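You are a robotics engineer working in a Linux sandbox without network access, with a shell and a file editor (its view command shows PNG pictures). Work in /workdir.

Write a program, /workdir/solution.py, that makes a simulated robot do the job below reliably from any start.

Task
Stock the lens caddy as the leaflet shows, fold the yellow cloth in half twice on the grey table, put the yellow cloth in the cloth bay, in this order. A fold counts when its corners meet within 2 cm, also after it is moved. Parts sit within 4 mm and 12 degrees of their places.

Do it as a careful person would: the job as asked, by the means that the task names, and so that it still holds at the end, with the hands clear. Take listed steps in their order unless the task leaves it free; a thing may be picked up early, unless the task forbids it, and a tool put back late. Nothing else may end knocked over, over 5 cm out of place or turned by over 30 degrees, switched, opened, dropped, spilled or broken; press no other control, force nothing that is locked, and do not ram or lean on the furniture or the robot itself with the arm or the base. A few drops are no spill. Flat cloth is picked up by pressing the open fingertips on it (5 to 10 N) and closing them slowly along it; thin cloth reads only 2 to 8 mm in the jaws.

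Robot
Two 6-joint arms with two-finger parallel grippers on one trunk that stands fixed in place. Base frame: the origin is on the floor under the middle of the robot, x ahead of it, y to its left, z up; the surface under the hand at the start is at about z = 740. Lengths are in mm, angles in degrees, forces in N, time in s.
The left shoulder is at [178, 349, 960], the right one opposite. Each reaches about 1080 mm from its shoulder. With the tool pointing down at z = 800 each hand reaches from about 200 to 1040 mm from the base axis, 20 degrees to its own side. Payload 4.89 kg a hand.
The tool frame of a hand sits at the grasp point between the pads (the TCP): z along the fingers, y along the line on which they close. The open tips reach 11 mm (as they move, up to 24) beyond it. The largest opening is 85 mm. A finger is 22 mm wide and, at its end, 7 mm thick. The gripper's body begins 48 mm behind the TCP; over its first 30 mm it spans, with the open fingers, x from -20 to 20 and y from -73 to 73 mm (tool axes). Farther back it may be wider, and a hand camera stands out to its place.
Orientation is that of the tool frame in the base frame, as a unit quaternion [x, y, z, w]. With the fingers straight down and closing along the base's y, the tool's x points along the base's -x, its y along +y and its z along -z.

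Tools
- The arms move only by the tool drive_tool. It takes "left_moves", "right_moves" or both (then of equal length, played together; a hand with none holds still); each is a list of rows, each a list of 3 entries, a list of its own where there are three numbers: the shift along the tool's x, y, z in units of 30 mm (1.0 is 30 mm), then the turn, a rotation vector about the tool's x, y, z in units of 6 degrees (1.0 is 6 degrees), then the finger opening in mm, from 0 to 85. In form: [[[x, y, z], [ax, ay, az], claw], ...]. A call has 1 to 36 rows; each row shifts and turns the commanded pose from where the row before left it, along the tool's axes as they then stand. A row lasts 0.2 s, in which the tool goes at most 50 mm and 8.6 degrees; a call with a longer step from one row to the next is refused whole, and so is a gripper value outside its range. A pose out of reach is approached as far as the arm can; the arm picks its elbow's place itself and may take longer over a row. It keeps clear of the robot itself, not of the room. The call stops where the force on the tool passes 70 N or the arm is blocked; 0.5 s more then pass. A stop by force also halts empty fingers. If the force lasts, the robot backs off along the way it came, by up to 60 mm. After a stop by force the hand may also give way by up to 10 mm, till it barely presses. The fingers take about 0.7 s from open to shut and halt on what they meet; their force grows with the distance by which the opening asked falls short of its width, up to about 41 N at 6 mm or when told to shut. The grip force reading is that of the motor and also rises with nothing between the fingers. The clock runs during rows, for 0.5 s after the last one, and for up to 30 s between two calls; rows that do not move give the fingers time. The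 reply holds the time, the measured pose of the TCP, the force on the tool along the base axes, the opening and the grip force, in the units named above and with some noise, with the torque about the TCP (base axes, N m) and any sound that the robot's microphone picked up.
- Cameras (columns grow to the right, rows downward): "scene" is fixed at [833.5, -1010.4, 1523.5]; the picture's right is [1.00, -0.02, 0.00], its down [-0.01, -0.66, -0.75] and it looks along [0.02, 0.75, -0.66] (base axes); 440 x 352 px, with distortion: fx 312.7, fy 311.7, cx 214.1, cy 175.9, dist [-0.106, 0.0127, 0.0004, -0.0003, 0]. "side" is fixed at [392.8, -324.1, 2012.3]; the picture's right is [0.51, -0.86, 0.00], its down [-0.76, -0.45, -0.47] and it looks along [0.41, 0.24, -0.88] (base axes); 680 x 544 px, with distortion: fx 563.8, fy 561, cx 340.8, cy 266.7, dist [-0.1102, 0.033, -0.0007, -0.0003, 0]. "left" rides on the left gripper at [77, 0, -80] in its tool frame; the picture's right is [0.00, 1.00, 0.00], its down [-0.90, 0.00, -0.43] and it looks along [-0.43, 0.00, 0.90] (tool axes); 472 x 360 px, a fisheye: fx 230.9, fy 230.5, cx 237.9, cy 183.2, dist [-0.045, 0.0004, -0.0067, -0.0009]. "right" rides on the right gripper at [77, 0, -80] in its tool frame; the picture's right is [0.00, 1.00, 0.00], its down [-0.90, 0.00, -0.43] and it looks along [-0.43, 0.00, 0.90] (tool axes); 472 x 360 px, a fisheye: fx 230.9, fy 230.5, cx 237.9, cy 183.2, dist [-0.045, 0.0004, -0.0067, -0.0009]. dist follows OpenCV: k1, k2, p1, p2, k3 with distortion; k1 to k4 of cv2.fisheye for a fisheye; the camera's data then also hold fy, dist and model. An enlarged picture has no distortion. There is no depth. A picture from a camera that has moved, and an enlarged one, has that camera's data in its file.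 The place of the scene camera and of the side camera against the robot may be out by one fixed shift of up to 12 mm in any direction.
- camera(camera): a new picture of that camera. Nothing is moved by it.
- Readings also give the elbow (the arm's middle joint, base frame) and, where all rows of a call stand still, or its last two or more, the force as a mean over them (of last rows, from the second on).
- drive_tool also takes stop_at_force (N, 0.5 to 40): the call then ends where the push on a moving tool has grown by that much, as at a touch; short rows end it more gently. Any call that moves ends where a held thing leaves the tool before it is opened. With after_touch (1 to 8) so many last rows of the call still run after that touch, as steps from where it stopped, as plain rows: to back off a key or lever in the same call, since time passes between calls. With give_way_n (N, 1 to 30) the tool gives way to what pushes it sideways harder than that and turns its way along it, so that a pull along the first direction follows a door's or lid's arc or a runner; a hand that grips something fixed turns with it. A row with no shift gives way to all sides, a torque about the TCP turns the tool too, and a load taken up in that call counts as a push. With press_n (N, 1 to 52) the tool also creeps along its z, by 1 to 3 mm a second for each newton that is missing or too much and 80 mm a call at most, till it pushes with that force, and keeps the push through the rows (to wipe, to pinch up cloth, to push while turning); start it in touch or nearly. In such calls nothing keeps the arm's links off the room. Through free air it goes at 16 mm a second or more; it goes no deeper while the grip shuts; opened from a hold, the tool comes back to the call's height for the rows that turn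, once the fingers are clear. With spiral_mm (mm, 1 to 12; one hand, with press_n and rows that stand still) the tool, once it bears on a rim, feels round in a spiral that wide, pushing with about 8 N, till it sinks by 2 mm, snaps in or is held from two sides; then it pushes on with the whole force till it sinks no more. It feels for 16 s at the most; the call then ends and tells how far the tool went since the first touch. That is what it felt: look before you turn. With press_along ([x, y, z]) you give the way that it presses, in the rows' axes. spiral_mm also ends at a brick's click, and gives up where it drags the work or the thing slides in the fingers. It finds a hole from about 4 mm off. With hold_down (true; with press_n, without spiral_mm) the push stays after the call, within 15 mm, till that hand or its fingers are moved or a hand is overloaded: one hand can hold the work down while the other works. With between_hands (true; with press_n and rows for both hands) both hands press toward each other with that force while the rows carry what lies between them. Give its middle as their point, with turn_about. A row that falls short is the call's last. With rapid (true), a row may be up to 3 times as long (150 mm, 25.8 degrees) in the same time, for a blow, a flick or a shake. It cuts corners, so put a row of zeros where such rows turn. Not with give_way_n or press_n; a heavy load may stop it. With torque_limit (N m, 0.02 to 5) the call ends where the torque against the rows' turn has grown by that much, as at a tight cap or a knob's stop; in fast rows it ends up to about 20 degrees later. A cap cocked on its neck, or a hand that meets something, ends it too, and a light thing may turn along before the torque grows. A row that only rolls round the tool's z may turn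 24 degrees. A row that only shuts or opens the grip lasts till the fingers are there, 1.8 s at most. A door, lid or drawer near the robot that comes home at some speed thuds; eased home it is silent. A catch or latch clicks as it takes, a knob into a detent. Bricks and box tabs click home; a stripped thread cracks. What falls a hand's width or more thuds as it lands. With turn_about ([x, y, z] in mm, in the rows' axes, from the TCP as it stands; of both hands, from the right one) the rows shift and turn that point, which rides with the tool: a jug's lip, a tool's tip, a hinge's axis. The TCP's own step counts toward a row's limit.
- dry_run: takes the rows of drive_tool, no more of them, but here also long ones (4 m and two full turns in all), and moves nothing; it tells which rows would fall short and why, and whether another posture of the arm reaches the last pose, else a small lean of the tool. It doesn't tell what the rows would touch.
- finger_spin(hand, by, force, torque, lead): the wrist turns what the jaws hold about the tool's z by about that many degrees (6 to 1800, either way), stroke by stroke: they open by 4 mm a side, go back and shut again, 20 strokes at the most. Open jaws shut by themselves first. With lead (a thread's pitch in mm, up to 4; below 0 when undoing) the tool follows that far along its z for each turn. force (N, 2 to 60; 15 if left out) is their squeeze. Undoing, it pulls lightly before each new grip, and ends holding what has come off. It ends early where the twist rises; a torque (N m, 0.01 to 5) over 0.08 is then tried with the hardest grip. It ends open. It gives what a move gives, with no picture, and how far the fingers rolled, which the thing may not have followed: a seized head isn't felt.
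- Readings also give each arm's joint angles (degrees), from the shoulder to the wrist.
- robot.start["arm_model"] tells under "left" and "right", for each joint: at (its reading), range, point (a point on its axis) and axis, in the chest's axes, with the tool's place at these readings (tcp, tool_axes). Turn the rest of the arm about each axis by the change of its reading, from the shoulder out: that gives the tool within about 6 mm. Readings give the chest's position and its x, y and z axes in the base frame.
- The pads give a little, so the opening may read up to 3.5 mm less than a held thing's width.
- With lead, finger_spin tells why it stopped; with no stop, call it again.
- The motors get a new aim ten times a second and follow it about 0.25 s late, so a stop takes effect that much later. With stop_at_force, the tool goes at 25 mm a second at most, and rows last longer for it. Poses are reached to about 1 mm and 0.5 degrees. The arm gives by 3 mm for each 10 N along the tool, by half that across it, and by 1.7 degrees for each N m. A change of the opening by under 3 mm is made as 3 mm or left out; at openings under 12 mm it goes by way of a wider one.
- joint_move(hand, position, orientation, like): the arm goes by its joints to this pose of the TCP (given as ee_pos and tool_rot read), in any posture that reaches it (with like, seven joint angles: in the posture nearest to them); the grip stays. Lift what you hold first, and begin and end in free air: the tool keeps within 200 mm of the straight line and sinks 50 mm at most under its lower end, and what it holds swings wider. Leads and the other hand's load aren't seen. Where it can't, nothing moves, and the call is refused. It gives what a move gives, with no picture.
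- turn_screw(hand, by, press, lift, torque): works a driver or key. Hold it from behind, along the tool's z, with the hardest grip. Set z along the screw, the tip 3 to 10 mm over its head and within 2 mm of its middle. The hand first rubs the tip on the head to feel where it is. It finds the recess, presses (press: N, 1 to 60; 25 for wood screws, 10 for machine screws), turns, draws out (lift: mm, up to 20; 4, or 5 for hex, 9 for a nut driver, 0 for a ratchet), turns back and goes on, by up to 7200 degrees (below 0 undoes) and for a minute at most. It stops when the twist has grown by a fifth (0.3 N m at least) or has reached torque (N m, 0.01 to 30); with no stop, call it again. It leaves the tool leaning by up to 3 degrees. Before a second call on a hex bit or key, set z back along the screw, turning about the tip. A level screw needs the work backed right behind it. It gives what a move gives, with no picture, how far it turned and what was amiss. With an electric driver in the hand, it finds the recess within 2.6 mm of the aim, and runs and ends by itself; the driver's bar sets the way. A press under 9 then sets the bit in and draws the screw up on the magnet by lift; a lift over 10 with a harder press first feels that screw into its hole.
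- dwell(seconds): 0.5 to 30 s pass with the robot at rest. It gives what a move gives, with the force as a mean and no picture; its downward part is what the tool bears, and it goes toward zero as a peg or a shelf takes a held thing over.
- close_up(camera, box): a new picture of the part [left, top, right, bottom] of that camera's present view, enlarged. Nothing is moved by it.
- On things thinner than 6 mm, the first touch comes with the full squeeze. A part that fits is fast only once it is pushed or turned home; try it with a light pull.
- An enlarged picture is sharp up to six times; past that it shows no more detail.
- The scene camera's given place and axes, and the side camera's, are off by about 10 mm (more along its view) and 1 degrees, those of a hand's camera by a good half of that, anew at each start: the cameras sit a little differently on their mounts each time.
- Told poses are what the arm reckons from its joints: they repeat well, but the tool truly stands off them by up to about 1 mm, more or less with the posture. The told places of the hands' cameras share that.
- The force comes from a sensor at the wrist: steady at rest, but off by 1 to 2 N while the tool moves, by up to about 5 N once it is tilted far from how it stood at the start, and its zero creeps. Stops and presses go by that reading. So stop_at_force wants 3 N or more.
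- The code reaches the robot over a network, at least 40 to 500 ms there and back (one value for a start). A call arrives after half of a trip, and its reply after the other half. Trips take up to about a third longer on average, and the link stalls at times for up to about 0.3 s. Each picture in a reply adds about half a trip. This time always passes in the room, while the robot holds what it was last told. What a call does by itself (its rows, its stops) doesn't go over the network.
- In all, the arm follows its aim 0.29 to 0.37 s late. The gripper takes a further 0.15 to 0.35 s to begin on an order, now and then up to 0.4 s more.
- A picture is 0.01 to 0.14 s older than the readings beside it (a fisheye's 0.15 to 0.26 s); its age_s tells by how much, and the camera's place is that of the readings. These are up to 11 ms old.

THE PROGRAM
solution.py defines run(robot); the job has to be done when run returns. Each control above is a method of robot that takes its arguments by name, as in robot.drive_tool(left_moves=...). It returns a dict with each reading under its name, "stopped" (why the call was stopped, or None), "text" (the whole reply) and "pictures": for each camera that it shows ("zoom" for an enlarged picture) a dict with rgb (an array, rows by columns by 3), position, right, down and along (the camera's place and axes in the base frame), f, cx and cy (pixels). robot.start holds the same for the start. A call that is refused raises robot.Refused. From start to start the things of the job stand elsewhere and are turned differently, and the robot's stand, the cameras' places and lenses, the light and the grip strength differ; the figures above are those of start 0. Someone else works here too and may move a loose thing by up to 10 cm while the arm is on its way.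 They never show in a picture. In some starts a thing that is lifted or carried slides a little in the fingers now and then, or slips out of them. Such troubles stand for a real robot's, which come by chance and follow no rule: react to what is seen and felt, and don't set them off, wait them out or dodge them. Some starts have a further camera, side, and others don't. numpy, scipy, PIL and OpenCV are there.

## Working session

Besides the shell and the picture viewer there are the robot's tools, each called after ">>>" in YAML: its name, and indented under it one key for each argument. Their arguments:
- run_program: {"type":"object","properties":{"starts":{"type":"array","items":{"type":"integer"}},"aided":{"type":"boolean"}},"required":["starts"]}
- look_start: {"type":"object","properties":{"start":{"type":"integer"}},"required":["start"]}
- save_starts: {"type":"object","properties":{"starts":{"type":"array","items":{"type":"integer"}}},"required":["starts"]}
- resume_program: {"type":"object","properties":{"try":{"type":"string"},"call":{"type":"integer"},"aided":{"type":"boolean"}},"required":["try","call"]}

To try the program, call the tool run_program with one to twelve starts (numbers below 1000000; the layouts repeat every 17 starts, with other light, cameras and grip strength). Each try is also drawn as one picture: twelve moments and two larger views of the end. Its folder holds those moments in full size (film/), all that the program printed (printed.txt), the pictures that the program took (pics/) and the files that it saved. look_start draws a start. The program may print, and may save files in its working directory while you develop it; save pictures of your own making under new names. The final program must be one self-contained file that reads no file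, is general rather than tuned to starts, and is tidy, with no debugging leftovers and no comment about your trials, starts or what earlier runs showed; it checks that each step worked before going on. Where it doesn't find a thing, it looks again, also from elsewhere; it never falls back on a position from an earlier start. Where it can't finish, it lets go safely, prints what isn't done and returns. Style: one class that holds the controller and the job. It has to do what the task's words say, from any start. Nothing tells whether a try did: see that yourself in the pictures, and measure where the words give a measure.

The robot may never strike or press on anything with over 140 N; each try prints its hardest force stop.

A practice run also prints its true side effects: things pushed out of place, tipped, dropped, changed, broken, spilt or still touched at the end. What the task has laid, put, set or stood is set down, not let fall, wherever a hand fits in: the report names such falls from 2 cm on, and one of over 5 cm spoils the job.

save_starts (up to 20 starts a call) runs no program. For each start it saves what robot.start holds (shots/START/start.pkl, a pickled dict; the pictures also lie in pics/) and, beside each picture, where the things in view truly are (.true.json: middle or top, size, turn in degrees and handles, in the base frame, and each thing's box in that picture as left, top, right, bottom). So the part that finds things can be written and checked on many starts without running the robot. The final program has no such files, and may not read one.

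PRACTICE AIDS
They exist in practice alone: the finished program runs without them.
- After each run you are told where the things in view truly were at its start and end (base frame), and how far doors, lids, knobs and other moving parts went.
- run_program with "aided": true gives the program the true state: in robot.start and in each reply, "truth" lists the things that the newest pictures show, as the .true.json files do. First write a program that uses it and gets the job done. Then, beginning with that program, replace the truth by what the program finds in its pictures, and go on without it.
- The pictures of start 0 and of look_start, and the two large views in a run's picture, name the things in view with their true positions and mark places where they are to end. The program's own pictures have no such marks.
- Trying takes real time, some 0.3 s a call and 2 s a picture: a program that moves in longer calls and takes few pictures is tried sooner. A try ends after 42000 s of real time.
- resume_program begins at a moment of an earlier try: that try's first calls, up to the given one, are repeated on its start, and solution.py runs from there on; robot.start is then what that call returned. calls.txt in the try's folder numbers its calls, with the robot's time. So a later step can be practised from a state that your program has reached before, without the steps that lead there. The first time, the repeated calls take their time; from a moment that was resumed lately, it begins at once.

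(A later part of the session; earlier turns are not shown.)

```bash
cd /workdir && cat src/00_head.py src/05_init.py src/10_motion.py src/15_room.py
```

```text
"""Stock the lens caddy, fold the yellow cloth twice and lay it in the cloth bay.

Lengths are in mm and angles in degrees. A hand's pose is the array
[x, y, z, yaw, pitch, roll] in the base frame: at zero angles the fingers point
down, close along y and have the camera behind them; pitch leans the fingers
ahead and roll leans them to the left. A body is a pair (origin, rotation).
"""
from itertools import combinations, islice, product

import cv2
import numpy as np
from scipy import ndimage
from scipy.optimize import least_squares
from scipy.spatial.transform import Rotation

HANDS = ("left", "right")
WORKER = "left"
SIDE = {"left": 1.0, "right": -1.0}
OTHER = {"left": "right", "right": "left"}
HOME = {hand: np.array([430.0, SIDE[hand] * 480, 1080.0, 0, 0, 0]) for hand in HANDS}
UP = np.array([0.0, 0.0, 1.0])
AROUND = np.vstack([np.eye(3), -np.eye(3)])
FINGERS_DOWN = Rotation.from_quat([0, 1, 0, 0])
TABLE_Z = 740.0
TRAVEL_Z = 930.0
# A carried part's foot passes this high over the table: above the tallest part in its hole.
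CARRY = 114.0
# Above this height the window's frame stands out over the table's back edge.
WINDOW_Z, WINDOW_FRAME = 1170.0, 40.0

# The hand's camera: its place and a line of sight that passes the fingers (tool frame).
CAMERA_PLACE = np.array([77.0, 0.0, -80.0])
SIGHT = np.array([-0.17, 0.0, 0.985])
# Yaw, distance, lean and side step of the views that tell how a camera sits on its mount.
CALIBRATION_VIEWS = ((0, 310, 0, 130), (0, 310, 0, -130), (-60, 300, -20, 0), (-125, 220, 0, 0),
                     (0, 215, 0, 0), (0, 330, 25, 0), (70, 300, -15, 0), (125, 220, 0, 0))

# The arm: tool to wrist, the wrist's two offsets, and the span of the two long links.
WRIST_BACK, WRIST_ASIDE, WRIST_AHEAD, ARM_SPAN = 242.0, 134.0, 100.0, 817.0

# Balls (x, y, z in the tool frame, and radius) that fill a nearly shut hand and its camera.
HAND_BALLS = np.array([(0, y, z, radius) for z, aside, radius in ((8, 12, 16), (-20, 22, 22), (-55, 42, 26))
                       for y in (-aside, aside)]
                      + [(0, 0, -100, 46), (0, 0, -145, 46), (50, 0, -92, 26), (80, 0, -87, 32)], float)
ARM_GAP = 25.0
LEANS = [lean for lean in product(range(-48, 49, 8), repeat=2) if np.hypot(*lean) < 52]
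# Both hands work best near this place.
WORKPLACE = np.array([450.0, 0.0, TABLE_Z])
# At this y the hands can stand one behind the other with the least lean.
FOLDING_LANE = -125.0

# The caddy, in its own frame: x across it, y towards the cloth bay, z up from the table.
CADDY_HALF = np.array([91.0, 158.0])
CADDY_TOP, CADDY_FLOOR, FOAM_TOP = 27.5, 4.0, 22.0
FOAM_MIDDLE = np.array([0.0, -86.0, FOAM_TOP])
BAY_MIDDLE = np.array([0.0, 69.0, CADDY_FLOOR])
BAY_HALF = np.array([87.0, 85.0])

# The parts in the leaflet's order. hole: x, y and radius in the caddy's frame.
# profile: (height, radius, colour from there on) up the outline of the round part.
# hold: height of the fingertips over the part's foot, and the width that they meet.
# mark: the colour that tells the part from afar, if it has one, and the height of its middle.
PARTS = {
    "spare lens": dict(
        hole=(-55.0, -54.0, 27.0), hold=(26.0, 52.0), mark=("dusky", 32.0),
        profile=[(0, 25, "black"), (2, 26, "black"), (40.5, 26, "black"), (42, 24.5, "brown"),
                 (42, 21, "black"), (38, 21, "any")]),
    "air blower": dict(
        hole=(10.0, -54.0, 21.0), hold=(29.5, 39.0), mark=("orange", 32.0),
        profile=[(0, 17.5, "orange"), (6, 19.5, "orange"), (41.5, 19.5, "orange"), (55, 15.5, "orange"),
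                 (63.5, 6.2, "black"), (98, 2, "black")]),
    "wipes tin": dict(
        hole=(64.0, -54.0, 16.0), hold=(34.0, 31.0), mark=(None, 28.0),
        profile=[(0, 15, "steel"), (23.5, 15, "white"), (44, 15, "steel"), (44, 15.5, "steel"),
                 (54, 15.5, "steel"), (56, 14.8, "steel")]),
    "lens fluid bottle": dict(
        hole=(-64.0, -124.0, 17.0), hold=(30.0, 32.0), mark=("green", 34.0),
        profile=[(0, 16, "white"), (20.5, 16, "green"), (47, 16, "white"), (51.5, 16, "white"),
                 (58.5, 7.5, "green"), (72, 7.5, "green"), (80, 3.5, "green")]),
    "swab tube": dict(
        hole=(-15.0, -124.0, 13.0), hold=(50.0, 26.0), mark=("red", 72.0),
        profile=[(0, 12, "white"), (63.5, 12, "red"), (63.5, 13, "red"), (75, 13, "red"), (76, 12, "red")]),
    "lens brush": dict(
        hole=(27.0, -124.0, 10.0), hold=(28.0, 18.0), mark=("yellow", 22.0),
        profile=[(0, 9, "yellow"), (44, 9, "yellow"), (45, 7.5, "steel"), (57, 7.5, "brown"),
                 (68, 9.5, "brown"), (76, 7.5, "brown")]),
    "inspection torch": dict(
        hole=(68.0, -124.0, 12.0), hold=(44.0, 17.0), mark=("purple", 37.0),
        profile=[(0, 11, "purple"), (17.5, 11, "purple"), (26, 8.5, "purple"), (71, 8.5, "purple"),
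                 (74, 7, "purple")]),
}
# The parts are sought this far from the table's left edge.
PARTS_REACH = 800.0
# How far the jaws shut past a part's width to hold it, and open past it to let it go.
SQUEEZE, RELEASE = 5.5, 8.0

# The cloth's side, and the opening with which the fingertips are set on it.
CLOTH, PINCH = 250.0, 32.0
# How high the hands come in over it, and how far it is drawn along the table.
HOVER, DRAG = 80.0, 45.0
# How high the fingertips hold it where it is drawn along and set down.
LOW = 12.0
# The fingertips' way over the bay's wall: ahead of the bay's middle, and above the table.
OVER_WALL = ((-125, 32), (-105, 44), (-62, 44), (-20, 22), (25, CADDY_FLOOR + LOW))
# How often in all it may be laid out anew.
MOST_LAYS = 30

# The leaflet's easel: half its width, its depth, and how far back and up its top edge lies.
EASEL_HALF, EASEL_DEPTH, EASEL_TOP = 210.0, 195.0, np.array([150.0, 0.0, 265.0])

# Hue range, least saturation and least brightness (the table's is 1) of each colour.
COLOURS = {
    "red": (-15, 12, 0.4, 0.3), "orange": (13, 33, 0.55, 0.35), "yellow": (36, 68, 0.36, 0.2),
    "green": (120, 165, 0.29, 0.25), "blue": (200, 236, 0.4, 0.15), "violet": (242, 268, 0.22, 0.05),
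    "purple": (272, 320, 0.3, 0.15),
}


class Job:
    """The controller of both arms and the job that they do."""

    class Unfinished(Exception):
        """A step could not be done."""

    def __init__(self, robot):
        self.robot = robot
        self.now = robot.start
        chest = np.array(self.now["chest position"], float)
        self.shoulder = {hand: chest + self.now["arm_model"][hand]["point"][0] for hand in HANDS}
        self.opening = {hand: 85.0 for hand in HANDS}
        self.mount = {hand: np.zeros(6) for hand in HANDS}
        self.skews = {hand: [] for hand in HANDS}
        self.grey = {hand: np.full(3, 150.0) for hand in HANDS}
        self.lens = {}
        for hand in HANDS:
            pose, picture = self.pose(hand), self.now["pictures"][hand]
            back = self.attitude(pose).inv()
            self.lens[hand] = {**picture, **{key: back.apply(picture[key]) for key in ("right", "down", "along")},
                               "position": CAMERA_PLACE}
        self.table = None
        self.caddy = None
        self.parts = {}
        self.stocked = set()
        self.held = None
        self.in_hand = None
        self.heap = np.zeros((0, 3))
        self.leaflet = None
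        self.clutter = np.zeros((0, 4))
        self.free = None
        self.pinched = {}
        self.facing = 0.0
        self.released = []
        self.missed = []
        self.lays = 0
        self.stowed = False
        self.chance = np.random.default_rng(0)

    # ------------------------------------------------------------------ motion

    @staticmethod
    def attitude(pose):
        """The tool's rotation at a pose."""
        return Rotation.from_euler("ZYX", [pose[3], -pose[4], pose[5]], degrees=True) * FINGERS_DOWN

    @staticmethod
    def turn(angle):
        return Rotation.from_euler("z", angle, degrees=True)

    @staticmethod
    def heading(way):
        return np.degrees(np.arctan2(way[1], way[0]))

    @staticmethod
    def unit(way):
        return way / np.maximum(np.linalg.norm(way, axis=-1, keepdims=True), 1e-9)

    @staticmethod
    def wrap(angle, around=0.0):
        return (angle - around + 180.0) % 360.0 - 180.0 + around

    def bearing(self, hand, wrist):
        """The heading of the arm's plane when its wrist is at that point."""
        out = wrist[:2] - self.shoulder[hand][:2]
        aside = np.arcsin(min(1.0, WRIST_ASIDE / np.linalg.norm(out)))
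        return self.heading(out) + SIDE[hand] * np.degrees(aside)

    def pose(self, hand):
        """The measured pose of a hand."""
        return self.pose_of(hand, self.now[hand + "_ee_pos"], Rotation.from_quat(self.now[hand + "_tool_rot"]))

    def pose_of(self, hand, place, rotation):
        yaw, pitch, roll = (rotation * FINGERS_DOWN.inv()).as_euler("ZYX", degrees=True)
        return np.r_[place, self.wrap(yaw, self.bearing(hand, np.asarray(place, float))), -pitch, roll]

    def spare_reach(self, hand, pose):
        """How much farther the arm could stretch at this pose; below zero it can't take it."""
        along = self.attitude(pose).apply(UP)
        wrist = pose[:3] - WRIST_BACK * along
        bearing = self.bearing(hand, wrist)
        if abs(pose[3] - bearing) > 155:
            return -100.0
        aside = self.turn(bearing).apply([0.0, 1.0, 0.0])
        link = wrist - WRIST_AHEAD * self.unit(np.cross(along, aside)) - self.shoulder[hand]
        span = np.linalg.norm(link - (link @ aside) * aside)
        return min(ARM_SPAN - 10 - span, span - 220)

    def drive(self, rows, **options):
        """Plays rows for one or both hands; returns why they were stopped, or None."""
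        for first in range(0, len(next(iter(rows.values()))), 36):
            moves = {hand + "_moves": rows[hand][first:first + 36] for hand in rows}
            self.now = self.robot.drive_tool(**moves, **options)
            if self.now["stopped"]:
                self.note("stop", self.now["stopped"][:110])
                return self.now["stopped"]
        return None

    def still(self, hand, count):
        return [[[0, 0, 0], [0, 0, 0], float(self.opening[hand])]] * count

    def move(self, ways, step=45.0, rest=0, **options):
        """Takes the hands together through their lists of poses, by step mm a row at most."""
        at = {hand: self.pose(hand) for hand in ways}
        rows = {hand: [] for hand in ways}
        for goals in zip(*ways.values()):
            legs = [np.asarray(goal, float) - at[hand] for hand, goal in zip(ways, goals)]
            count = max(1, *(int(np.ceil(max(np.linalg.norm(leg[:3]) / step, np.abs(leg[3:]).sum() / 8)))
                             for leg in legs))
            for hand, leg in zip(ways, legs):
                for _ in range(count):
                    back = self.attitude(at[hand]).inv()
                    at[hand] = at[hand] + leg / count
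                    swing = (back * self.attitude(at[hand])).as_rotvec(degrees=True)
                    rows[hand].append([(back.apply(leg[:3] / count) / 30).tolist(),
                                       (swing / 6).tolist(), float(self.opening[hand])])
        return self.drive({hand: rows[hand] + self.still(hand, rest) for hand in ways}, **options)

    def go(self, hand, *poses, **options):
        return self.move({hand: poses}, **options)

    def settle(self, hand, pose):
        """Takes up what a move has left between the hand and its goal."""
        for _ in range(3):
            miss = np.abs(self.pose(hand) - pose)
            if miss[:3].max() < 0.3 and miss[3:].max() < 0.3:
                break
            self.go(hand, pose, step=10.0)

    def way_to(self, hand, pose, height):
        """Poses that lead up, across above everything on the table and round the other arm to the pose; or None."""
        here, other = self.pose(hand), self.limbs(OTHER[hand], self.pose(OTHER[hand]))

        def gaps(at):
            balls = self.limbs(hand, at)
            return np.array([self.apart(balls, other), self.apart(balls, self.clutter)])

        least = np.min([[ARM_GAP, 0], np.maximum([5, -20], gaps(pose) - 3), gaps(here) - 3], 0)
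        ends = np.array([here, pose], float)
        ends[:, 2] = np.maximum(ends[:, 2], height)
        cramped = None
        for attempt in range(200):
            back = 20 * (attempt % 10)
            across = list(ends - [back, 0, 0, 0, 0, 0])
            if attempt >= 10:
                detour = np.r_[self.chance.random(3) * [-100, SIDE[hand] * 300, 150], 0, 0, 0]
                across.insert(1, across[0] + self.chance.random() * (ends[1] - ends[0]) + detour)
            way = [self.raised(here, min(70, ends[0, 2] - here[2])), *across, pose]
            reached = all(self.fits(hand, at, -8) for at in self.passed(across))
            if reached or back == 180 and cramped is None:
                if all((gaps(at) > least).all() for at in self.passed([here, *way])):
                    if reached:
                        return way[0 if back else 1:]
                    cramped = way
        return cramped

    @staticmethod
    def passed(way):
        """Poses all along a way."""
        return np.vstack([np.linspace(first, second, 2 + int(np.abs(second - first) @ [1, 1, 1, 3, 4, 4] / 45))
                          for first, second in zip(way, way[1:])])

    def travel(self, hand, pose, height=TRAVEL_Z, **options):
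        """Takes a hand to a pose over everything on the table, parking the other if that is in the way."""
        for _ in range(4):
            way = self.way_to(hand, pose, height)
            if way is not None:
                stopped = self.go(hand, *way, **options)
                if stopped:
                    self.go(hand, self.raised(self.pose(hand), 60))
                return stopped
            aside = self.way_to(OTHER[hand], HOME[OTHER[hand]], TRAVEL_Z)
            self.note("OTHER IN THE WAY", hand, self.pose(hand), pose, self.pose(OTHER[hand]), aside is not None)
            if aside is None:
                self.part_arms()
            else:
                self.go(OTHER[hand], *aside)
        raise self.Unfinished("the arms are in each other's way")

    def part_arms(self):
        """Draws the arms away from each other in small steps, each towards its own side."""
        for _ in range(6):
            steps = []
            for _ in range(60):
                poses = {hand: self.pose(hand) + np.r_[self.chance.uniform(-35, 35), SIDE[hand] * self.chance.uniform(0, 50),
                                                       self.chance.uniform(0, 20), 0, 0, 0] for hand in HANDS}
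                balls = [self.limbs(*hand) for hand in poses.items()]
                if all(self.fits(*hand, -8) for hand in poses.items()) and self.apart(np.vstack(balls), self.clutter) > 0:
                    steps.append((self.apart(*balls), poses))
            if steps:
                self.move({hand: [pose] for hand, pose in max(steps, key=lambda step: step[0])[1].items()}, step=25.0)

    def stands_at(self, hand, pose):
        return np.abs(self.pose(hand) - pose).max() < 5

    def assemble(self, poses):
        """Takes each hand to its pose, or parks it if it has none; tells whether they are there."""
        for hand in 2 * sorted(HANDS[::-1], key=lambda hand: hand in poses):
            if not self.stands_at(hand, poses.get(hand, HOME[hand])):
                self.travel(hand, poses.get(hand, HOME[hand]))
        return all(self.stands_at(hand, pose) for hand, pose in poses.items())

    @staticmethod
    def raised(pose, by):
        return pose + np.array([0, 0, by, 0, 0, 0.0])

    def jaws(self, openings, rows=2):
        self.opening.update(openings)
        self.drive({hand: self.still(hand, rows) for hand in openings})

    def width(self, hand):
        return self.now[hand + "_gripper_width"]

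    def park(self, hand):
        """Draws a hand back to its own side, out of the other's way and view."""
        if not self.stands_at(hand, HOME[hand]):
            self.travel(hand, HOME[hand])

    # ------------------------------------------------------ room round the hand

    @staticmethod
    def tip_length(opening):
        """How far the fingertips reach beyond the tool point at this opening."""
        return np.interp(opening, [0, 20, 35, 50, 65, 85], [24.3, 23.8, 22.7, 20.7, 17.5, 11.0])

    def hand_boxes(self, opening):
        """Fingers (eight boxes), palm, body and camera as low and high corners in the tool frame."""
        tip, pad = self.tip_length(opening), opening / 2
        finger = [((-11, pad, tip - 18), (11, pad + 8, tip)),
                  ((-13, pad, tip - 36), (13, pad + 15, tip - 18)),
                  ((-18, pad, tip - 50), (18, pad + 24, tip - 36)),
                  ((-20, max(pad - 10, 0), -78), (20, max(pad + 31, 62), tip - 50))]
        mirrored = [((a[0], -b[1], a[2]), (b[0], -a[1], b[2])) for a, b in finger]
        body = [((-20, -40, -78), (20, 40, -48)), ((-42, -50, -200), (42, 50, -78)),
                ((42, -25, -112), (102, 25, -62))]
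        return np.array(finger + mirrored + body, float)

    def corners(self, pose, opening):
        """The corners of the hand's boxes in the base frame."""
        boxes = self.hand_boxes(opening)
        picks = np.indices((2, 2, 2)).reshape(3, -1).T
        return pose[:3] + self.attitude(pose).apply(boxes[:, picks, [0, 1, 2]].reshape(-1, 3))

    def fits(self, hand, pose, margin=0.0, opening=None):
        """Whether the arm can take the pose and stay this far off the wall behind the table."""
        if self.spare_reach(hand, pose) < min(margin, 0):
            return False
        if self.table is None:
            return True
        wrist = pose[:3] - WRIST_BACK * self.attitude(pose).apply(UP)
        points = np.vstack([self.corners(pose, opening or self.opening[hand]), wrist + [70, 0, 60]])
        frame = np.where(points[:, 2] > WINDOW_Z, WINDOW_FRAME, 0.0)
        return (points[:, 0] + frame).max() < self.table[1][0] - margin

    def gap(self, pose, opening, points):
        """The least distance from the hand to any of these points."""
        local = self.attitude(pose).inv().apply(points - pose[:3])
        local = local[np.linalg.norm(local, axis=1) < 230][:, None]
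        boxes = self.hand_boxes(opening)
        outside = np.maximum(np.maximum(boxes[:, 0] - local, local - boxes[:, 1]), 0)
        return np.linalg.norm(outside, axis=-1).min(initial=100.0)
```

```bash
cd /workdir && cat src/20_camera.py src/25_table.py src/30_caddy.py
```

```text
    # ----------------------------------------------------------------- cameras

    @staticmethod
    def project(picture, points):
        """The pixels at which a picture shows these points."""
        seen = (np.asarray(points, float) - picture["eye"]) @ picture["axes"]
        if picture.get("model") == "fisheye":
            aside = np.maximum(np.hypot(seen[..., 0], seen[..., 1]), 1e-9)
            angle = np.minimum(np.arctan2(aside, seen[..., 2]), 1.4)
            scale = angle * np.polyval(np.r_[picture["dist"][::-1], 1.0], angle ** 2) / aside
        else:
            scale = 1 / np.maximum(seen[..., 2], 1e-3)
        focal = np.array([picture["f"], picture.get("fy", picture["f"])])
        return seen[..., :2] * scale[..., None] * focal + [picture["cx"], picture["cy"]]

    @staticmethod
    def sample(image, pixels, outside=0.0):
        """The image's values at these pixels."""
        flat = np.clip(pixels.reshape(-1, 2), -9, 9999).astype(np.float32)
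        grid = np.resize(flat, (len(flat) // 1000 + 1, 1000, 2))
        values = cv2.remap(np.asarray(image, np.float32), grid, None, cv2.INTER_LINEAR,
                           borderValue=(outside,) * 4)
        return values.reshape(-1, *image.shape[2:])[:len(flat)].reshape(*pixels.shape[:-1], *image.shape[2:])

    @staticmethod
    def mounted(picture, mount):
        """The picture with its camera put right by the mount's shift and turn."""
        u, _, v = np.linalg.svd(np.array([picture["right"], picture["down"], picture["along"]]).T)
        axes = u @ v
        return dict(picture, eye=picture["position"] + axes @ mount[:3],
                    axes=axes @ Rotation.from_rotvec(mount[3:], degrees=True).as_matrix())

    def camera_at(self, hand, pose):
        """The hand's camera, without a picture, as it stands at a pose."""
        rotation = self.attitude(pose)
        told = {key: rotation.apply(self.lens[hand][key]) for key in ("position", "right", "down", "along")}
        told["position"] += pose[:3]
        return self.mounted({**self.lens[hand], **told}, self.mount[hand])

    def look(self, hand, points=None):
        """A new picture from a hand's camera, enlarged to the points if any are given."""
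        pose = self.pose(hand)
        box = None
        if points is not None:
            pixels = self.project(self.camera_at(hand, pose), points).reshape(-1, 2)
            low = np.maximum(pixels.min(0) - 3, 0)
            high = np.minimum(pixels.max(0) + 3, self.lens[hand]["rgb"].shape[1::-1])
            if 20 < (high - low).min() and (high - low).max() < 300:
                box = [int(edge) for edge in np.r_[low, high]]
        if box:
            picture = self.robot.close_up(camera=hand, box=box)["pictures"]["zoom"]
        else:
            picture = self.robot.camera(camera=hand)["pictures"][hand]
        return self.develop(hand, picture, pose, self.width(hand))

    def develop(self, hand, picture, pose, opening):
        """Adds to a picture its true camera, what the fingers hide, and colours set by the table's grey."""
        self.skews[hand].append(picture["position"] - pose[:3] - self.attitude(pose).apply(CAMERA_PLACE))
        position = picture["position"] - np.median(self.skews[hand], 0)
        picture = self.mounted(dict(picture, hand=hand, position=position, opening=opening), self.mount[hand])
        rgb = picture["rgb"].astype(np.float32)
        hidden = np.zeros(rgb.shape[:2], np.uint8)
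        if picture.get("model") == "fisheye":
            rows, columns = np.indices(hidden.shape)
            hidden[np.hypot(columns - picture["cx"], rows - picture["cy"]) > 0.99 * picture["f"]] = 1
        margin = 1.5 if self.mount[hand].any() else 6.0
        boxes = self.hand_boxes(opening)[:9]
        boxes[3, 0, 1], boxes[7, 1, 1] = max(boxes[3, 0, 1], 10), min(boxes[7, 1, 1], -10)
        boxes[8, 1, 2] = -55
        for low, high in boxes:
            corners = np.stack(np.meshgrid(*np.linspace(low - margin, high + margin, 4).T), -1).reshape(-1, 3)
            pixels = self.project(picture, pose[:3] + self.attitude(pose).apply(corners))
            cv2.fillConvexPoly(hidden, cv2.convexHull(np.clip(pixels, -3000, 3000).astype(np.int32)), 1)
        picture["open"] = 1.0 - hidden
        shown = rgb[hidden == 0]
        grey = shown[(np.ptp(shown, axis=1) < 0.2 * shown.max(1)) & (shown @ [1, -1.84, 1] > 0) & (shown.max(1) < 250)]
        if len(grey) > 500:
            grey = grey[grey.sum(1) > 0.6 * np.percentile(grey.sum(1), 90)]
            self.grey[hand] = np.maximum(np.median(grey, 0), 30)
        picture["tone"] = cv2.GaussianBlur(rgb, (0, 0), 0.7) / self.grey[hand].astype(np.float32)
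        picture["hsv"] = cv2.cvtColor(picture["tone"], cv2.COLOR_RGB2HSV)
        return picture

    def coloured(self, picture, colour):
        """Which pixels show this colour."""
        hue, saturation, value = np.moveaxis(picture["hsv"], -1, 0)
        if colour in COLOURS:
            first, last, pale, dark = COLOURS[colour]
            red, _, blue = np.moveaxis(picture["rgb"], -1, 0)
            glare = (colour == "yellow") & (red > 248) & (blue < 200)
            return ((hue - first) % 360 < last - first + 12 * glare) & (saturation * (1 + glare) > pale) & (value > dark)
        if colour == "black":
            return value < 0.47
        if colour == "dusky":
            return (value < 0.34) | self.coloured(picture, "violet")
        if colour == "brown":
            return (value < 0.85) & (saturation < 0.55)
        if colour in ("white", "steel"):
            return (saturation < 0.25) & (value > 0.25)
        return value > -1

    @staticmethod
    def plane(low, high, pitch, z):
        """A level grid of points, indexed by x and then by y."""
        x, y = np.meshgrid(np.arange(low[0], high[0], pitch), np.arange(low[1], high[1], pitch), indexing="ij")
        return np.stack([x, y, np.full(x.shape, float(z))], -1)

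    def share(self, pictures, images, grid):
        """The mean of an image per picture over the pictures that show each grid point, and their count."""
        total, count = np.zeros(grid.shape[:-1]), np.zeros(grid.shape[:-1])
        for picture, image in zip(pictures, images):
            pixels = self.project(picture, grid)
            shown = self.sample(picture["open"], pixels) > 0.99
            total += shown * self.sample(image, pixels)
            count += shown
        return total / np.maximum(count, 1), count

    def viewpoint(self, hand, point, distance, yaw, lean=0.0):
        """The pose at which the camera sees the point from that far, clear of the fingers, or None.

        With no lean the fingers point straight down. The hand leans out as far as reach and wall demand.
        """
        point = np.asarray(point, float)
        yaw = self.wrap(yaw, self.bearing(hand, point))
        out = self.turn(-yaw).apply(self.unit((point - self.shoulder[hand]) * [1, 1, 0]))
        for more in range(0, 55, 5):
            pose = np.array([0, 0, 0, yaw, lean + more * out[0], more * out[1]], float)
            pose[:3] = point - self.attitude(pose).apply(distance * SIGHT + CAMERA_PLACE)
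            if self.fits(hand, pose, 10) and self.corners(pose, 85.0)[:, 2].min() > TABLE_Z + 115:
                return pose
        return None

    # ---------------------------------------------------- fitting known shapes

    def drawn(self, picture, body, points, tangents):
        """Pixels and pixel normals of a body's edge points, and the pixels per mm at each."""
        places = body[0] + body[1].apply(points)
        pixels = self.project(picture, places)
        along = self.unit(self.project(picture, places + 0.5 * body[1].apply(tangents)) - pixels)
        normals = np.stack([along[:, 1], -along[:, 0]], -1)
        across = self.unit(np.cross(body[1].apply(tangents), places - picture["eye"]))
        scale = np.abs(np.sum((self.project(picture, places + across) - pixels) * normals, -1))
        return pixels, normals, np.maximum(scale, 0.1)

    def edge_strength(self, picture, pixels, normals, blur):
        """How clearly, from 0 to 1, the picture has an edge across each normal."""
        key = ("tensor", round(blur, 1))
        if key not in picture:
            smooth = cv2.GaussianBlur(np.log(picture["tone"] + 0.12), (0, 0), max(0.6, 0.6 * blur))
            dy, dx = np.gradient(smooth, axis=(0, 1))
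            tensor = np.stack([(dx * dx).sum(-1), (dx * dy).sum(-1), (dy * dy).sum(-1)], -1)
            picture[key] = cv2.GaussianBlur(tensor, (0, 0), max(0.5, 0.5 * blur)) * (1.5 + blur) ** 2
        xx, xy, yy = np.moveaxis(self.sample(picture[key], pixels), -1, 0)
        across = xx * normals[..., 0] ** 2 + 2 * xy * normals[..., 0] * normals[..., 1] + yy * normals[..., 1] ** 2
        step = np.sqrt(np.maximum(across, 0)) - np.sqrt(np.maximum(xx + yy - across, 0))
        return np.maximum(step, 0) / (np.abs(step) + 0.12)

    def sweep(self, picture, shape, body, shifts, pitch):
        """How well the shape fits the picture at each of these shifts from the body's place."""
        points, tangents, patches = shape(picture, body)
        _, normals, scale = self.drawn(picture, body, points, tangents)
        pixels = self.project(picture, body[0] + shifts[:, None] + body[1].apply(points))
        shown = self.sample(picture["open"], pixels) > 0.99
        strength = self.edge_strength(picture, pixels, normals, 0.5 * pitch * np.median(scale))
        score = np.where(shown, strength, 0.15).mean(1)
        right = []
        for colour, places in patches.items():
            pixels = self.project(picture, body[0] + shifts[:, None] + body[1].apply(places))
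            shown = self.sample(picture["open"], pixels) > 0.99
            right.append(np.where(shown, self.sample(self.coloured(picture, colour), pixels), 0.5).mean(1))
        return score * np.mean(right, 0) ** 2 if right else score

    def search(self, picture, shape, body, span, pitch):
        """The best fit of the shape within span of the body's place, and its score."""
        shifts = self.plane((-span, -span), (span + 0.1, span + 0.1), pitch, 0).reshape(-1, 3)
        scores = self.sweep(picture, shape, body, shifts, pitch)
        return (body[0] + shifts[scores.argmax()], body[1]), scores.max()

    def match(self, picture, shape, body, reach):
        """Pairs the shape's edge points with the nearest clear edges within reach mm of them."""
        points, tangents, _ = shape(picture, body)
        pixels, normals, scale = self.drawn(picture, body, points, tangents)
        offsets = np.linspace(-1, 1, 41) * (reach * scale[:, None] + 1.5)
        line = pixels[:, None] + offsets[..., None] * normals[:, None]
        aside = normals[:, None, ::-1] * [1, -1]
        strip = sum(self.sample(picture["tone"], line + k * aside) for k in (-1.5, 0, 1.5)) / 3
        slope = np.linalg.norm(ndimage.gaussian_filter1d(strip, 1.5, axis=1, order=1), axis=-1)
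        slope /= (strip.mean((1, 2))[:, None] + 0.12) * np.diff(offsets)[:, :1]
        peak = (slope > np.roll(slope, 1, 1)) & (slope >= np.roll(slope, -1, 1))
        peak[:, [0, -1]] = False
        best = (slope * peak * np.exp(-np.linspace(-1.3, 1.3, 41) ** 2)).argmax(1)
        index = np.arange(len(points))
        shown = self.sample(picture["open"], line).min(1) > 0.99
        found = shown & peak[index, best] & (slope[index, best] > 0.03)
        return dict(picture=picture, points=points[found], pixels=line[index, best][found],
                    normals=normals[found] / scale[found, None], shown=shown.sum())

    def solve(self, matches, body, slack, axes=Rotation.identity()):
        """Moves the body, by about slack along and about the axes, onto its matched edges.

        With twelve slacks the camera's mount is fitted too. Returns the body and how
        much of its visible outline lies on edges.
        """
        slack = np.asarray(slack, float)
        free = slack > 0
        hand = matches[0]["picture"]["hand"]

        def unpack(values):
            change = np.zeros(len(slack))
            change[free] = values * slack[free]
            swing = Rotation.from_rotvec(axes.apply(change[3:6]), degrees=True)
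            return (body[0] + axes.apply(change[:3]), swing * body[1]), change[6:]

        def misses(values):
            moved, mount = unpack(values)
            out = []
            for pair in matches:
                picture = self.mounted(pair["picture"], mount) if len(mount) else pair["picture"]
                pixels = self.project(picture, moved[0] + moved[1].apply(pair["points"]).reshape(-1, 3))
                out.append(np.sum((pixels - pair["pixels"]) * pair["normals"], -1))
            return np.concatenate(out + [0.3 * values])

        if sum(len(pair["points"]) for pair in matches) < 12:
            return body, 0.0
        rough = least_squares(misses, np.zeros(free.sum()), loss="soft_l1", f_scale=0.3)
        fine = least_squares(misses, rough.x, loss="cauchy", f_scale=0.3)
        moved, mount = unpack(fine.x)
        if len(mount):
            self.mount[hand] = mount
        pixel = np.concatenate([np.linalg.norm(pair["normals"], axis=-1) for pair in matches])
        close = np.sum(np.abs(fine.fun[:-free.sum()]) < np.maximum(0.7, pixel))
        return moved, close / sum(pair["shown"] for pair in matches)

    def align(self, picture, shape, body, slack, reaches=(2.5, 1.2), axes=Rotation.identity()):
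        """Fits the shape to the picture's edges from close by."""
        quality = 0.0
        for reach in reaches:
            body, quality = self.solve([self.match(picture, shape, body, reach)], body, slack, axes)
        return body, quality

    # --------------------------------------------------------------- the table

    def survey(self, hand, views):
        """Pictures of the table from high above, for views given as x, y and lean."""
        pictures = []
        for x, y, lean in views:
            pose = self.viewpoint(hand, [x, y, TABLE_Z], 420, 0, lean)
            if pose is not None:
                self.travel(hand, pose, rest=2)
                pictures.append(self.look(hand))
                if self.held:
                    self.carried()
                    pictures[-1] = self.without(pictures[-1], [self.held])
        return pictures

    def spot_table(self, pictures):
        """The low and high corner of the table's top, or None."""
        grid = self.plane((250, -1000), (1300, 800), 4.0, TABLE_Z)
        grey = [(picture["hsv"][..., 1] < 0.13) & (picture["hsv"][..., 2] > 0.55)
                & (picture["tone"] @ [1, -1.88, 1] > 0) for picture in pictures]
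        top = self.share(pictures, grey, grid)[0]
        bounds = np.zeros((2, 2))
        for axis, least in ((1, 800), (0, 380)):
            steps = ndimage.gaussian_filter1d(top.sum(1 - axis), 1.0, order=1)
            line = grid[..., axis].mean(1 - axis)
            pairs = (steps[:, None] - steps) * (line - line[:, None] > least)
            bounds[:, axis] = line[list(np.unravel_index(pairs.argmax(), pairs.shape))]
            top *= np.abs(grid[..., 1] - (bounds[1, 1] - 300)) < 300
        return bounds if pairs.max() > 20 else None

    def find_table(self):
        """Finds the table's top from above, with both hands' cameras."""
        for _ in range(2):
            pictures = self.survey("right", [(560, -400, 0), (820, -330, 26)])
            self.park("right")
            pictures += self.survey("left", [(560, 30, 0), (560, 330, 0), (840, 330, 26), (840, 30, 26)])
            self.table = self.spot_table(pictures)
            if self.table is not None:
                return
        raise self.Unfinished("the table was not found")

    def overview(self, hand):
        """Pictures of the table from a hand's side."""
        self.park(OTHER[hand])
        self.opening[hand] = self.opening[hand] if self.held else 85.0
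        (front, right), (back, left) = self.table
        lanes = left - np.array([110, 370, 630]) if hand == "left" else right + np.array([260, 520])
        near, far = [[(x, y, lean) for y in lanes] for x, lean in ((front + 110, 0), (back - 150, 10))]
        return self.survey(hand, near + far[::-1])

    def spot_leaflet(self, pictures):
        """The middle of the lower edge of the leaflet on its easel, or None."""
        foot = np.array([[0, -EASEL_HALF, 2], [0, EASEL_HALF, 2]])
        corners = np.vstack([foot, foot[::-1] + EASEL_TOP])
        sides = np.roll(corners, -1, 0) - corners
        points = (corners + np.linspace(0.05, 0.95, 20)[:, None, None] * sides).reshape(-1, 3)
        outline = points, np.tile(self.unit(sides), (20, 1)), {}
        shifts = self.plane((-50, -50), (50, 50), 5.0, 0).reshape(-1, 3)
        best, most = None, 0.3
        for place in self.plane(self.table[0] + [50, 200], self.table[1] - [100, 150], 100.0, TABLE_Z).reshape(-1, 3):
            body = place, Rotation.identity()
            scores = np.mean([self.sweep(picture, lambda *_: outline, body, shifts, 5.0) for picture in pictures], 0)
            if scores.max() > most:
                best, most = place + shifts[scores.argmax()], scores.max()
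        self.note("leaflet", best, most)
        return best

    # --------------------------------------------------------------- the caddy

    def in_caddy(self, point):
        return self.caddy[0] + self.caddy[1].apply(point)

    def hole(self, name):
        """Where a part's foot stands when it is in its hole."""
        return self.in_caddy([*PARTS[name]["hole"][:2], CADDY_FLOOR])

    def caddy_shape(self, picture, body):
        """The rims of the empty holes and the walls' upper edges."""
        points, tangents = [], []
        for name, part in PARTS.items():
            if name not in self.stocked:
                x, y, radius = part["hole"]
                angle = np.linspace(0, 2 * np.pi, 40, endpoint=False)
                ring = np.stack([np.cos(angle), np.sin(angle), 0 * angle], -1)
                points.append([x, y, FOAM_TOP] + radius * ring)
                tangents.append(np.cross(UP, ring))
        eye = body[1].inv().apply(picture["eye"] - body[0])
        for axis in (0, 1):
            for sign in (-1, 1):
                wall = np.zeros((int(CADDY_HALF[1 - axis] / 8), 3))
                wall[:, axis] = sign * CADDY_HALF[axis]
                wall[:, 1 - axis] = np.linspace(-0.95, 0.95, len(wall)) * CADDY_HALF[1 - axis]
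                wall[:, 2] = CADDY_TOP if sign * eye[axis] < CADDY_HALF[axis] else 0.5
                points.append(wall)
                tangents.append(np.tile(np.eye(3)[1 - axis], (len(wall), 1)))
        return np.concatenate(points), np.concatenate(tangents), {}

    def spot_caddy(self, pictures):
        """The caddy's rough place from its blue bay and dark foam, or None."""
        grid = self.plane(self.table[0] - 30, self.table[1] + 30, 5.0, TABLE_Z + 20)
        blue = [self.coloured(picture, "blue") | self.stowed & self.coloured(picture, "yellow") for picture in pictures]
        dark = [tint | (picture["hsv"][..., 2] < 0.62) for tint, picture in zip(blue, pictures)]
        blue, dark = (self.share(pictures, masks, grid)[0].astype(np.float32) for masks in (blue, dark))
        around = self.plane((-200, -200), (201, 201), 5.0, 0)
        best, most = None, 0.75
        for angle in range(0, 360, 3):
            local = self.turn(-angle).apply(around.reshape(-1, 3))[:, :2].reshape(*around.shape[:2], 2)
            outside = (np.abs(local) - CADDY_HALF).max(-1)
            bay, foam = (outside < 0) & (local[..., 1] > -15), (outside < 0) & (local[..., 1] < -15)
            rim = (outside > 4) & (outside < 20)
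            score = (cv2.filter2D(blue, -1, bay / bay.sum() - 0.5 * foam / foam.sum() - 0.5 * rim / rim.sum())
                     + cv2.filter2D(dark, -1, 0.7 * (foam / foam.sum() - rim / rim.sum())))
            if score.max() > most:
                most = score.max()
                best = grid.reshape(-1, 3)[score.argmax()] * [1, 1, 0] + TABLE_Z * UP, self.turn(angle)
        self.note("spot caddy", most)
        return best

    def fit_caddy(self, picture, span):
        """The caddy as a picture shows it, within span of where it was, and the fit's quality."""
        turns = [self.turn(angle) * self.caddy[1] for angle in ((-2.5, 0, 2.5) if span > 6 else (0,))]
        body, _ = max((self.search(picture, self.caddy_shape, (self.caddy[0], rotation), span, 2.0)
                       for rotation in turns), key=lambda found: found[1])
        slack = [3, 3, 0, 0, 0, 2 if span > 6 else 0.2] if self.mount[picture["hand"]].any() else [3, 3, 5, 0.5, 0.5, 2]
        return self.align(picture, self.caddy_shape, body, slack, (3.0, 1.5, 1.0))

    def foam_corners(self):
        return self.in_caddy([[x, y, FOAM_TOP] for x in (-102, 102) for y in (-168, -8)])

    def calibrate(self, hand):
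        """Finds how the hand's camera sits on its mount, from views of the caddy's holes."""
        self.opening[hand] = 85.0
        matches = []
        for yaw, distance, lean, aside in CALIBRATION_VIEWS:
            middle = self.in_caddy(FOAM_MIDDLE)
            yaw += self.bearing(hand, middle)
            poses = (self.viewpoint(hand, middle + self.turn(yaw).apply([0, aside, 0]), distance + more, yaw, lean)
                     for more in range(0, 200, 25))
            pose = next((pose for pose in poses if pose is not None), None)
            if pose is None:
                continue
            self.travel(hand, pose, TABLE_Z + 160, rest=2)
            picture = self.look(hand, self.foam_corners())
            body, quality = self.fit_caddy(picture, 26)
            if quality > 0.55:
                matches.append(self.match(picture, self.caddy_shape, body, 1.0))
        if len(matches) < 4:
            return False
        slack = [20, 20, 0, 0, 0, 5, 1, 1, 1, 0.12, 0.12, 0.12]
        body, quality = self.solve(matches, self.caddy, slack)
        matches = [self.match(self.mounted(pair["picture"], self.mount[hand]), self.caddy_shape, body, 1.0)
                   for pair in matches]
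        body, quality = self.solve(matches, body, slack)
        self.note("calibration", hand, self.mount[hand], quality, body[0], body[1].as_euler("ZYX", degrees=True)[0])
        if quality < 0.65:
            self.mount[hand] = np.zeros(6)
            return False
        self.caddy = body
        return True
```

```bash
cd /workdir && cat src/40_shapes.py src/45_spot.py
```

```text
    # ---------------------------------------------------------- seeing the parts

    @staticmethod
    def height(name):
        return max(point[0] for point in PARTS[name]["profile"])

    @staticmethod
    def tilt(body):
        return np.degrees(np.arccos(np.clip(body[1].apply(UP)[2], -1, 1)))

    def part_shape(self, name):
        """The function that gives a part's visible edges and colour patches in a picture."""
        profile = PARTS[name]["profile"]
        heights = np.array([0.0] + [point[0] for point in profile] + [profile[-1][0]])
        radii = np.array([0.0] + [point[1] for point in profile] + [0.0])
        colours = [profile[0][2]] + [point[2] for point in profile]
        slopes = self.unit(np.stack([np.diff(radii), np.diff(heights)], -1))
        angle = np.linspace(0, 2 * np.pi, 36, endpoint=False)
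        ring = np.stack([np.cos(angle), np.sin(angle), 0 * angle], -1)
        section = np.stack([np.where(radii > 0, radii, -2), heights + 1], -1)
        solid = cv2.fillPoly(np.zeros((1000, 300), np.uint8), [(10 * section).astype(np.int32)], 1)
        solid = cv2.erode(solid, np.ones((7, 7), np.uint8))

        def shape(picture, body):
            eye = body[1].inv().apply(picture["eye"] - body[0])

            def visible(points):
                rays = points[:, None] + np.arange(2, 80, 2.0)[:, None] * self.unit(eye - points)[:, None]
                cuts = np.stack([np.hypot(rays[..., 0], rays[..., 1]), rays[..., 2] + 1], -1)
                columns, rows = np.moveaxis(np.clip(10 * cuts, 0, [299, 999]).astype(int), -1, 0)
                return ~solid[rows, columns].any(1) & (points[:, 2] > foam)

            square = np.array([np.sum((dz * ring - dr * UP) * self.unit(eye - radii[k] * ring - heights[k] * UP), -1)
                               for k, (dr, dz) in enumerate(slopes)])
            facing = square > 0
            sunk = self.caddy is not None and max(self.ground(body[0]), body[0][2]) < TABLE_Z + 2 * CADDY_FLOOR
            foam = FOAM_TOP - CADDY_FLOOR + 1 if sunk and self.ground(body[0]) > TABLE_Z and self.tilt(body) < 15 else -1
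            points, tangents, patches = [], [], {}
            for k, (dr, dz) in enumerate(slopes):
                if k:
                    marked = colours[k] != colours[k - 1]
                    rim = (facing[k] != facing[k - 1]) | (facing[k] & marked)
                    rim &= np.arange(len(ring)) % (1 if radii[k] > 10 else 2) == 0
                    points.append(radii[k] * ring[rim] + heights[k] * UP)
                    tangents.append(np.cross(UP, ring[rim]))
                length = np.hypot(radii[k + 1] - radii[k], heights[k + 1] - heights[k])
                steps = (np.arange(int(length / 3)) + 0.5)[:, None] * length / max(int(length / 3), 1)
                graze = (radii[k] + dr / max(dz, 1e-6) * (eye[2] - heights[k])) / np.hypot(*eye[:2])
                for sign in (-1, 1) if abs(graze) < 1 else ():
                    out = self.turn(sign * np.degrees(np.arccos(graze))).apply(self.unit(eye * [1, 1, 0]))
                    points.append((radii[k] + steps * dr) * out + (heights[k] + steps * dz) * UP)
                    tangents.append(np.tile(dr * out + dz * UP, (len(steps), 1)))
                front = ring[square[k] > max(0.25, 0.7 * square[k].max())][1::3]
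                for step in steps[1:-1:2, 0] if radii[k] > 7 else ():
                    patch = (radii[k] + step * dr) * front + (heights[k] + step * dz) * UP
                    patches.setdefault(colours[k], []).extend(patch[visible(patch)])
            points, tangents = np.concatenate(points), np.concatenate(tangents)
            shown = visible(points)
            patches = {colour: np.array(patch) for colour, patch in patches.items() if len(patch) > 3}
            return points[shown], tangents[shown], patches

        return shape

    def surface(self, name, body):
        """Points all over a part."""
        heights, radii = np.array([point[:2] for point in PARTS[name]["profile"]], float).T
        angle = np.linspace(0, 2 * np.pi, 16, endpoint=False)
        ring = np.stack([np.cos(angle), np.sin(angle), 0 * angle], -1)
        heights = np.maximum.accumulate(heights) + 1e-3 * np.arange(len(heights))
        points = [np.interp(z, heights, radii) * ring + z * UP for z in np.linspace(0, self.height(name), 13)]
        return body[0] + body[1].apply(np.concatenate(points))

    def without(self, picture, names):
        """The picture with these parts marked as hiding what lies behind them."""
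        clear = picture["open"].copy()
        for name in names:
            pixels = np.clip(self.project(picture, self.surface(name, self.parts[name])), -3000, 3000)
            hull = cv2.convexHull(pixels.astype(np.int32))
            cv2.fillConvexPoly(clear, hull, 0.0)
            cv2.polylines(clear, [hull], True, 0.0, 3)
        return dict(picture, open=clear)

    def shows(self, picture, points):
        """Whether the points are in view, not far off and not behind the fingers."""
        points = np.atleast_2d(points)
        near = np.linalg.norm(points - picture["eye"], axis=-1) < 620
        return np.mean(near & (self.sample(picture["open"], self.project(picture, points)) > 0.99)) > 0.8

    def hints(self, name, pictures, level, count):
        """The places on a level over the table at which the pictures agree on a part's telling colour."""
        grid = self.plane(self.table[0], self.table[1], 4.0, TABLE_Z + level)
        hint = self.share(pictures, [self.coloured(picture, PARTS[name]["mark"][0]) for picture in pictures], grid)[0]
        hint = ndimage.gaussian_filter(hint, 1.5) - 0.7 * ndimage.gaussian_filter(hint, 9.0)
        peaks = (hint == ndimage.maximum_filter(hint, 7)) & (hint > 0.1) & self.vacant(grid)
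        return grid[peaks][np.argsort(-hint[peaks])[:count]]

    def vacant(self, places):
        """Which places lie left of the leaflet and aren't taken by a part that is known."""
        vacant = places[..., 1] > self.table[1][1] - PARTS_REACH
        for name, body in self.parts.items():
            middle = body[0] + body[1].apply(self.height(name) / 2 * UP)
            vacant &= np.linalg.norm(places[..., :2] - middle[:2], axis=-1) > PARTS[name]["hole"][2] + 8
        return vacant

    def candidates(self, name, pictures, ways, levels):
        """Guesses at a part that rests in one of these ways, with scores; the best first.

        A part with a telling colour is sought where that shows on these levels, any other all over the table.
        """
        if PARTS[name]["mark"][0]:
            places, span = np.vstack([self.hints(name, pictures, level, 6 // len(levels)) for level in levels]), 16
        else:
            low = np.r_[self.table[0][0], self.table[1][1] - PARTS_REACH]
            places, span = self.plane(low + 30, self.table[1] + 29, 60.0, TABLE_Z).reshape(-1, 3), 32
        guesses = [self.resting(name, place, *way) for place in places for way in ways]
        found = self.rate(name, pictures, guesses, span, 4.0 if len(ways) > 1 else 3.2)
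        return [(score, body) for score, body in found if self.vacant(self.mark(name, body))]

    @staticmethod
    def mark(name, body):
        return body[0] + body[1].apply(PARTS[name]["mark"][1] * UP)

    def rate(self, name, pictures, bodies, span, pitch):
        """Shifts each guess at a part to where the pictures together fit it best; the best first, with scores."""
        shifts = self.plane((-span, -span), (span + 0.1, span + 0.1), pitch, 0).reshape(-1, 3)
        shape, found = self.part_shape(name), []
        for body in bodies:
            views = [picture for picture in pictures if self.shows(picture, body[0] + body[1].apply(30 * UP))]
            views = sorted(views, key=lambda picture: np.linalg.norm(picture["eye"] - body[0]))[:4]
            if views:
                scores = sum(self.sweep(picture, shape, body, shifts, pitch) for picture in views) / (len(views) + 0.4)
                found.append((scores.max(), (body[0] + shifts[scores.argmax()], body[1])))
        return sorted(found, key=lambda entry: -entry[0])

    def resting(self, name, mark, heading, tilt):
        """A part tilted towards a heading, with its mark over this place and its lowest point on the ground."""
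        rotation = Rotation.from_euler("ZY", [heading, tilt], degrees=True)
        foot = mark - rotation.apply(PARTS[name]["mark"][1] * UP)
        points = self.surface(name, (foot, rotation))
        lowest = points[points[:, 2].argmin()]
        return foot + (self.ground(mark if tilt % 90 == 0 else lowest) - lowest[2]) * UP, rotation

    def spot_part(self, name, pictures):
        """A part that stands upright, or None."""
        found = self.rate(name, pictures, [(self.hole(name), Rotation.identity())], 0, 3.0)
        found = sorted(found + self.candidates(name, pictures, [(0, 0)], [PARTS[name]["mark"][1]]), key=lambda entry: -entry[0])
        self.note("spot", name, [(round(float(s), 2), b[0].round().tolist()) for s, b in found[:3]])
        for score, body in found[:4]:
            body = body if score > 0.45 else score > 0.2 and self.inspect(name, body, 12)
            if body:
                return body
        return None

    def spot_fallen(self, name, pictures):
        """A part that lies, leans or stands on its head, or None."""
        radius, tried = PARTS[name]["hole"][2], []
        ways = [(heading, 90) for heading in range(0, 360 if PARTS[name]["mark"][0] else 180, 20)] + [(0, 0), (0, 180)]
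        for score, body in self.candidates(name, pictures, ways, [radius + 3, FOAM_TOP + radius]):
            mark = self.mark(name, body)
            if len(tried) < 4 and score > 0.08 and all(np.linalg.norm(mark - other) > 50 for other in tried):
                tried.append(mark)
                self.note("fallen?", name, score, body[0], body[1].apply(UP))
                found = self.inspect_fallen(name, mark)
                if found:
                    return found
        return None

    def inspect_fallen(self, name, mark):
        """Looks from three sides at a part that may lie in any way near a place."""
        pictures = []
        for turn, lean in ((0, 0), (70, 22), (-70, 22)):
            if self.go_see(mark, 280, turn, lean):
                pictures.append(self.without(self.look(WORKER, mark + 105 * AROUND), set(self.parts) - {name}))
        ways = [(heading, 90) for heading in range(0, 360, 10)] + [(0, 0), (0, 180)]
        ways += [(heading, tilt) for tilt in (15, 32, 50, 65, 78, 102, 115, 130) for heading in range(0, 360, 20)]
        guesses = [self.resting(name, mark, *way) for way in ways]
        guesses += [(foot + lift * UP, rotation) for foot, rotation in guesses[:36] for lift in (-18, 10, 20)]
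        shape, fits = self.part_shape(name), []
        for _, body in self.rate(name, pictures, guesses, 16, 4.0)[:10]:
            for reach in (5.0, 3.0, 1.5, 1.0):
                matches = [self.match(picture, shape, body, reach) for picture in pictures]
                body, quality = self.solve(matches, body, [5, 5, 5, 8, 8, 0], body[1])
            fits += [(score * quality, body) for score, _ in self.rate(name, pictures, [body], 0, 1.5)]
        score, body = max(fits, key=lambda fit: fit[0], default=(0, None))
        for picture in pictures[:3] if body else ():
            self.note("fallen", name, score, body[0], body[1].apply(UP), picture=picture, shape=shape, body=body)
        return body if score > 0.22 else None

    def ground(self, place):
        """The height of what a thing at this place would stand on."""
        local = self.caddy[1].inv().apply(np.r_[place[:2], TABLE_Z] - self.caddy[0])
        if (np.abs(local[:2]) > CADDY_HALF).any():
            return TABLE_Z
        sunk = any(np.hypot(*(local[:2] - part["hole"][:2])) < part["hole"][2] / 2 for part in PARTS.values())
        return TABLE_Z + (CADDY_FLOOR if sunk or local[1] > BAY_MIDDLE[1] - BAY_HALF[1] else FOAM_TOP)

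    def fit_part(self, name, picture, body, span):
        """An upright part as a picture shows it within span of a place, or None."""
        shape = self.part_shape(name)
        nearer = [other for other, (place, _) in self.parts.items() if other != name
                  and np.linalg.norm(place - picture["eye"]) < np.linalg.norm(body[0] - picture["eye"])]
        picture = self.without(picture, nearer)
        body, score = self.search(picture, shape, body, span, 2.0)
        body, quality = self.align(picture, shape, body, [2, 2, 0, 0, 0, 0])
        self.note("fit", name, score, quality, body[0], picture=picture, shape=shape, body=body)
        return body if score > 0.22 and quality > 0.68 else None

    def go_see(self, point, distance, turn, lean):
        """Brings the working hand's camera to bear on a point; tells whether it could."""
        for more in range(0, 150, 25):
            pose = self.viewpoint(WORKER, point, distance + more, self.bearing(WORKER, point) + turn, lean)
            if pose is not None:
                return not self.travel(WORKER, pose, rest=2)
        return False

    def inspect(self, name, body, span):
        """Looks closely, from one side after another, for an upright part near a place."""
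        for turn in (0, 60, -60):
            if self.go_see(body[0] + 30 * UP, 250, turn, 25):
                found = self.fit_part(name, self.look(WORKER, self.around(name, body, span)), body, span)
                if found:
                    return found
        return None

    def around(self, name, body, span):
        """Points that bound a part wherever it is within span."""
        return (self.surface(name, body)[::4, None] + (span + 6) * AROUND).reshape(-1, 3)

    def find_caddy(self, pictures):
        """Finds the caddy anew, and with it the parts that it holds."""
        body = self.spot_caddy(pictures)
        if body is None:
            return False
        self.caddy = body
        return self.check_caddy() if self.mount[WORKER].any() else self.calibrate(WORKER)

    def check_caddy(self):
        """Looks, from one side after another, for the caddy near its place; tells whether it is there."""
        return any(self.go_see(self.in_caddy(FOAM_MIDDLE), 330, turn, 0) and self.follow_caddy(self.look(WORKER), 16)
                   for turn in (0, 70, -70))

    def follow_caddy(self, picture, span):
        """Brings the caddy's place up to date from a picture; tells whether the picture showed it."""
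        if self.held:
            self.carried()
        body, quality = self.fit_caddy(self.without(picture, self.parts), span)
        self.note("caddy", quality, body[0], body[1].as_euler("ZYX", degrees=True)[0], picture=self.without(picture, self.parts), shape=self.caddy_shape, body=body)
        if quality < 0.55:
            return False
        self.caddy = body
        self.parts.update({name: (self.hole(name), Rotation.identity()) for name in self.stocked})
        return True

    def find_things(self):
        """Finds the caddy, the cloth and every loose part anew."""
        self.parts = {}
        for _ in range(3):
            pictures = self.overview(WORKER)
            if self.find_caddy(pictures):
                break
        else:
            raise self.Unfinished("the caddy was not found")
        pictures = [self.mounted(picture, self.mount[WORKER]) for picture in pictures]
        table = self.spot_table(pictures)
        if table is not None and np.abs(table - self.table)[:, 0].max() < 30:
            self.table[:, 0] = table[:, 0]
        self.note("table", self.table)
        self.heap = self.spot_cloth(pictures)
        for spot in (self.spot_part, self.spot_fallen):
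            for name in sorted(PARTS, key=lambda name: PARTS[name]["mark"][0] is None):
                body = name not in self.parts and spot(name, pictures)
                if body:
                    self.parts[name] = body
```

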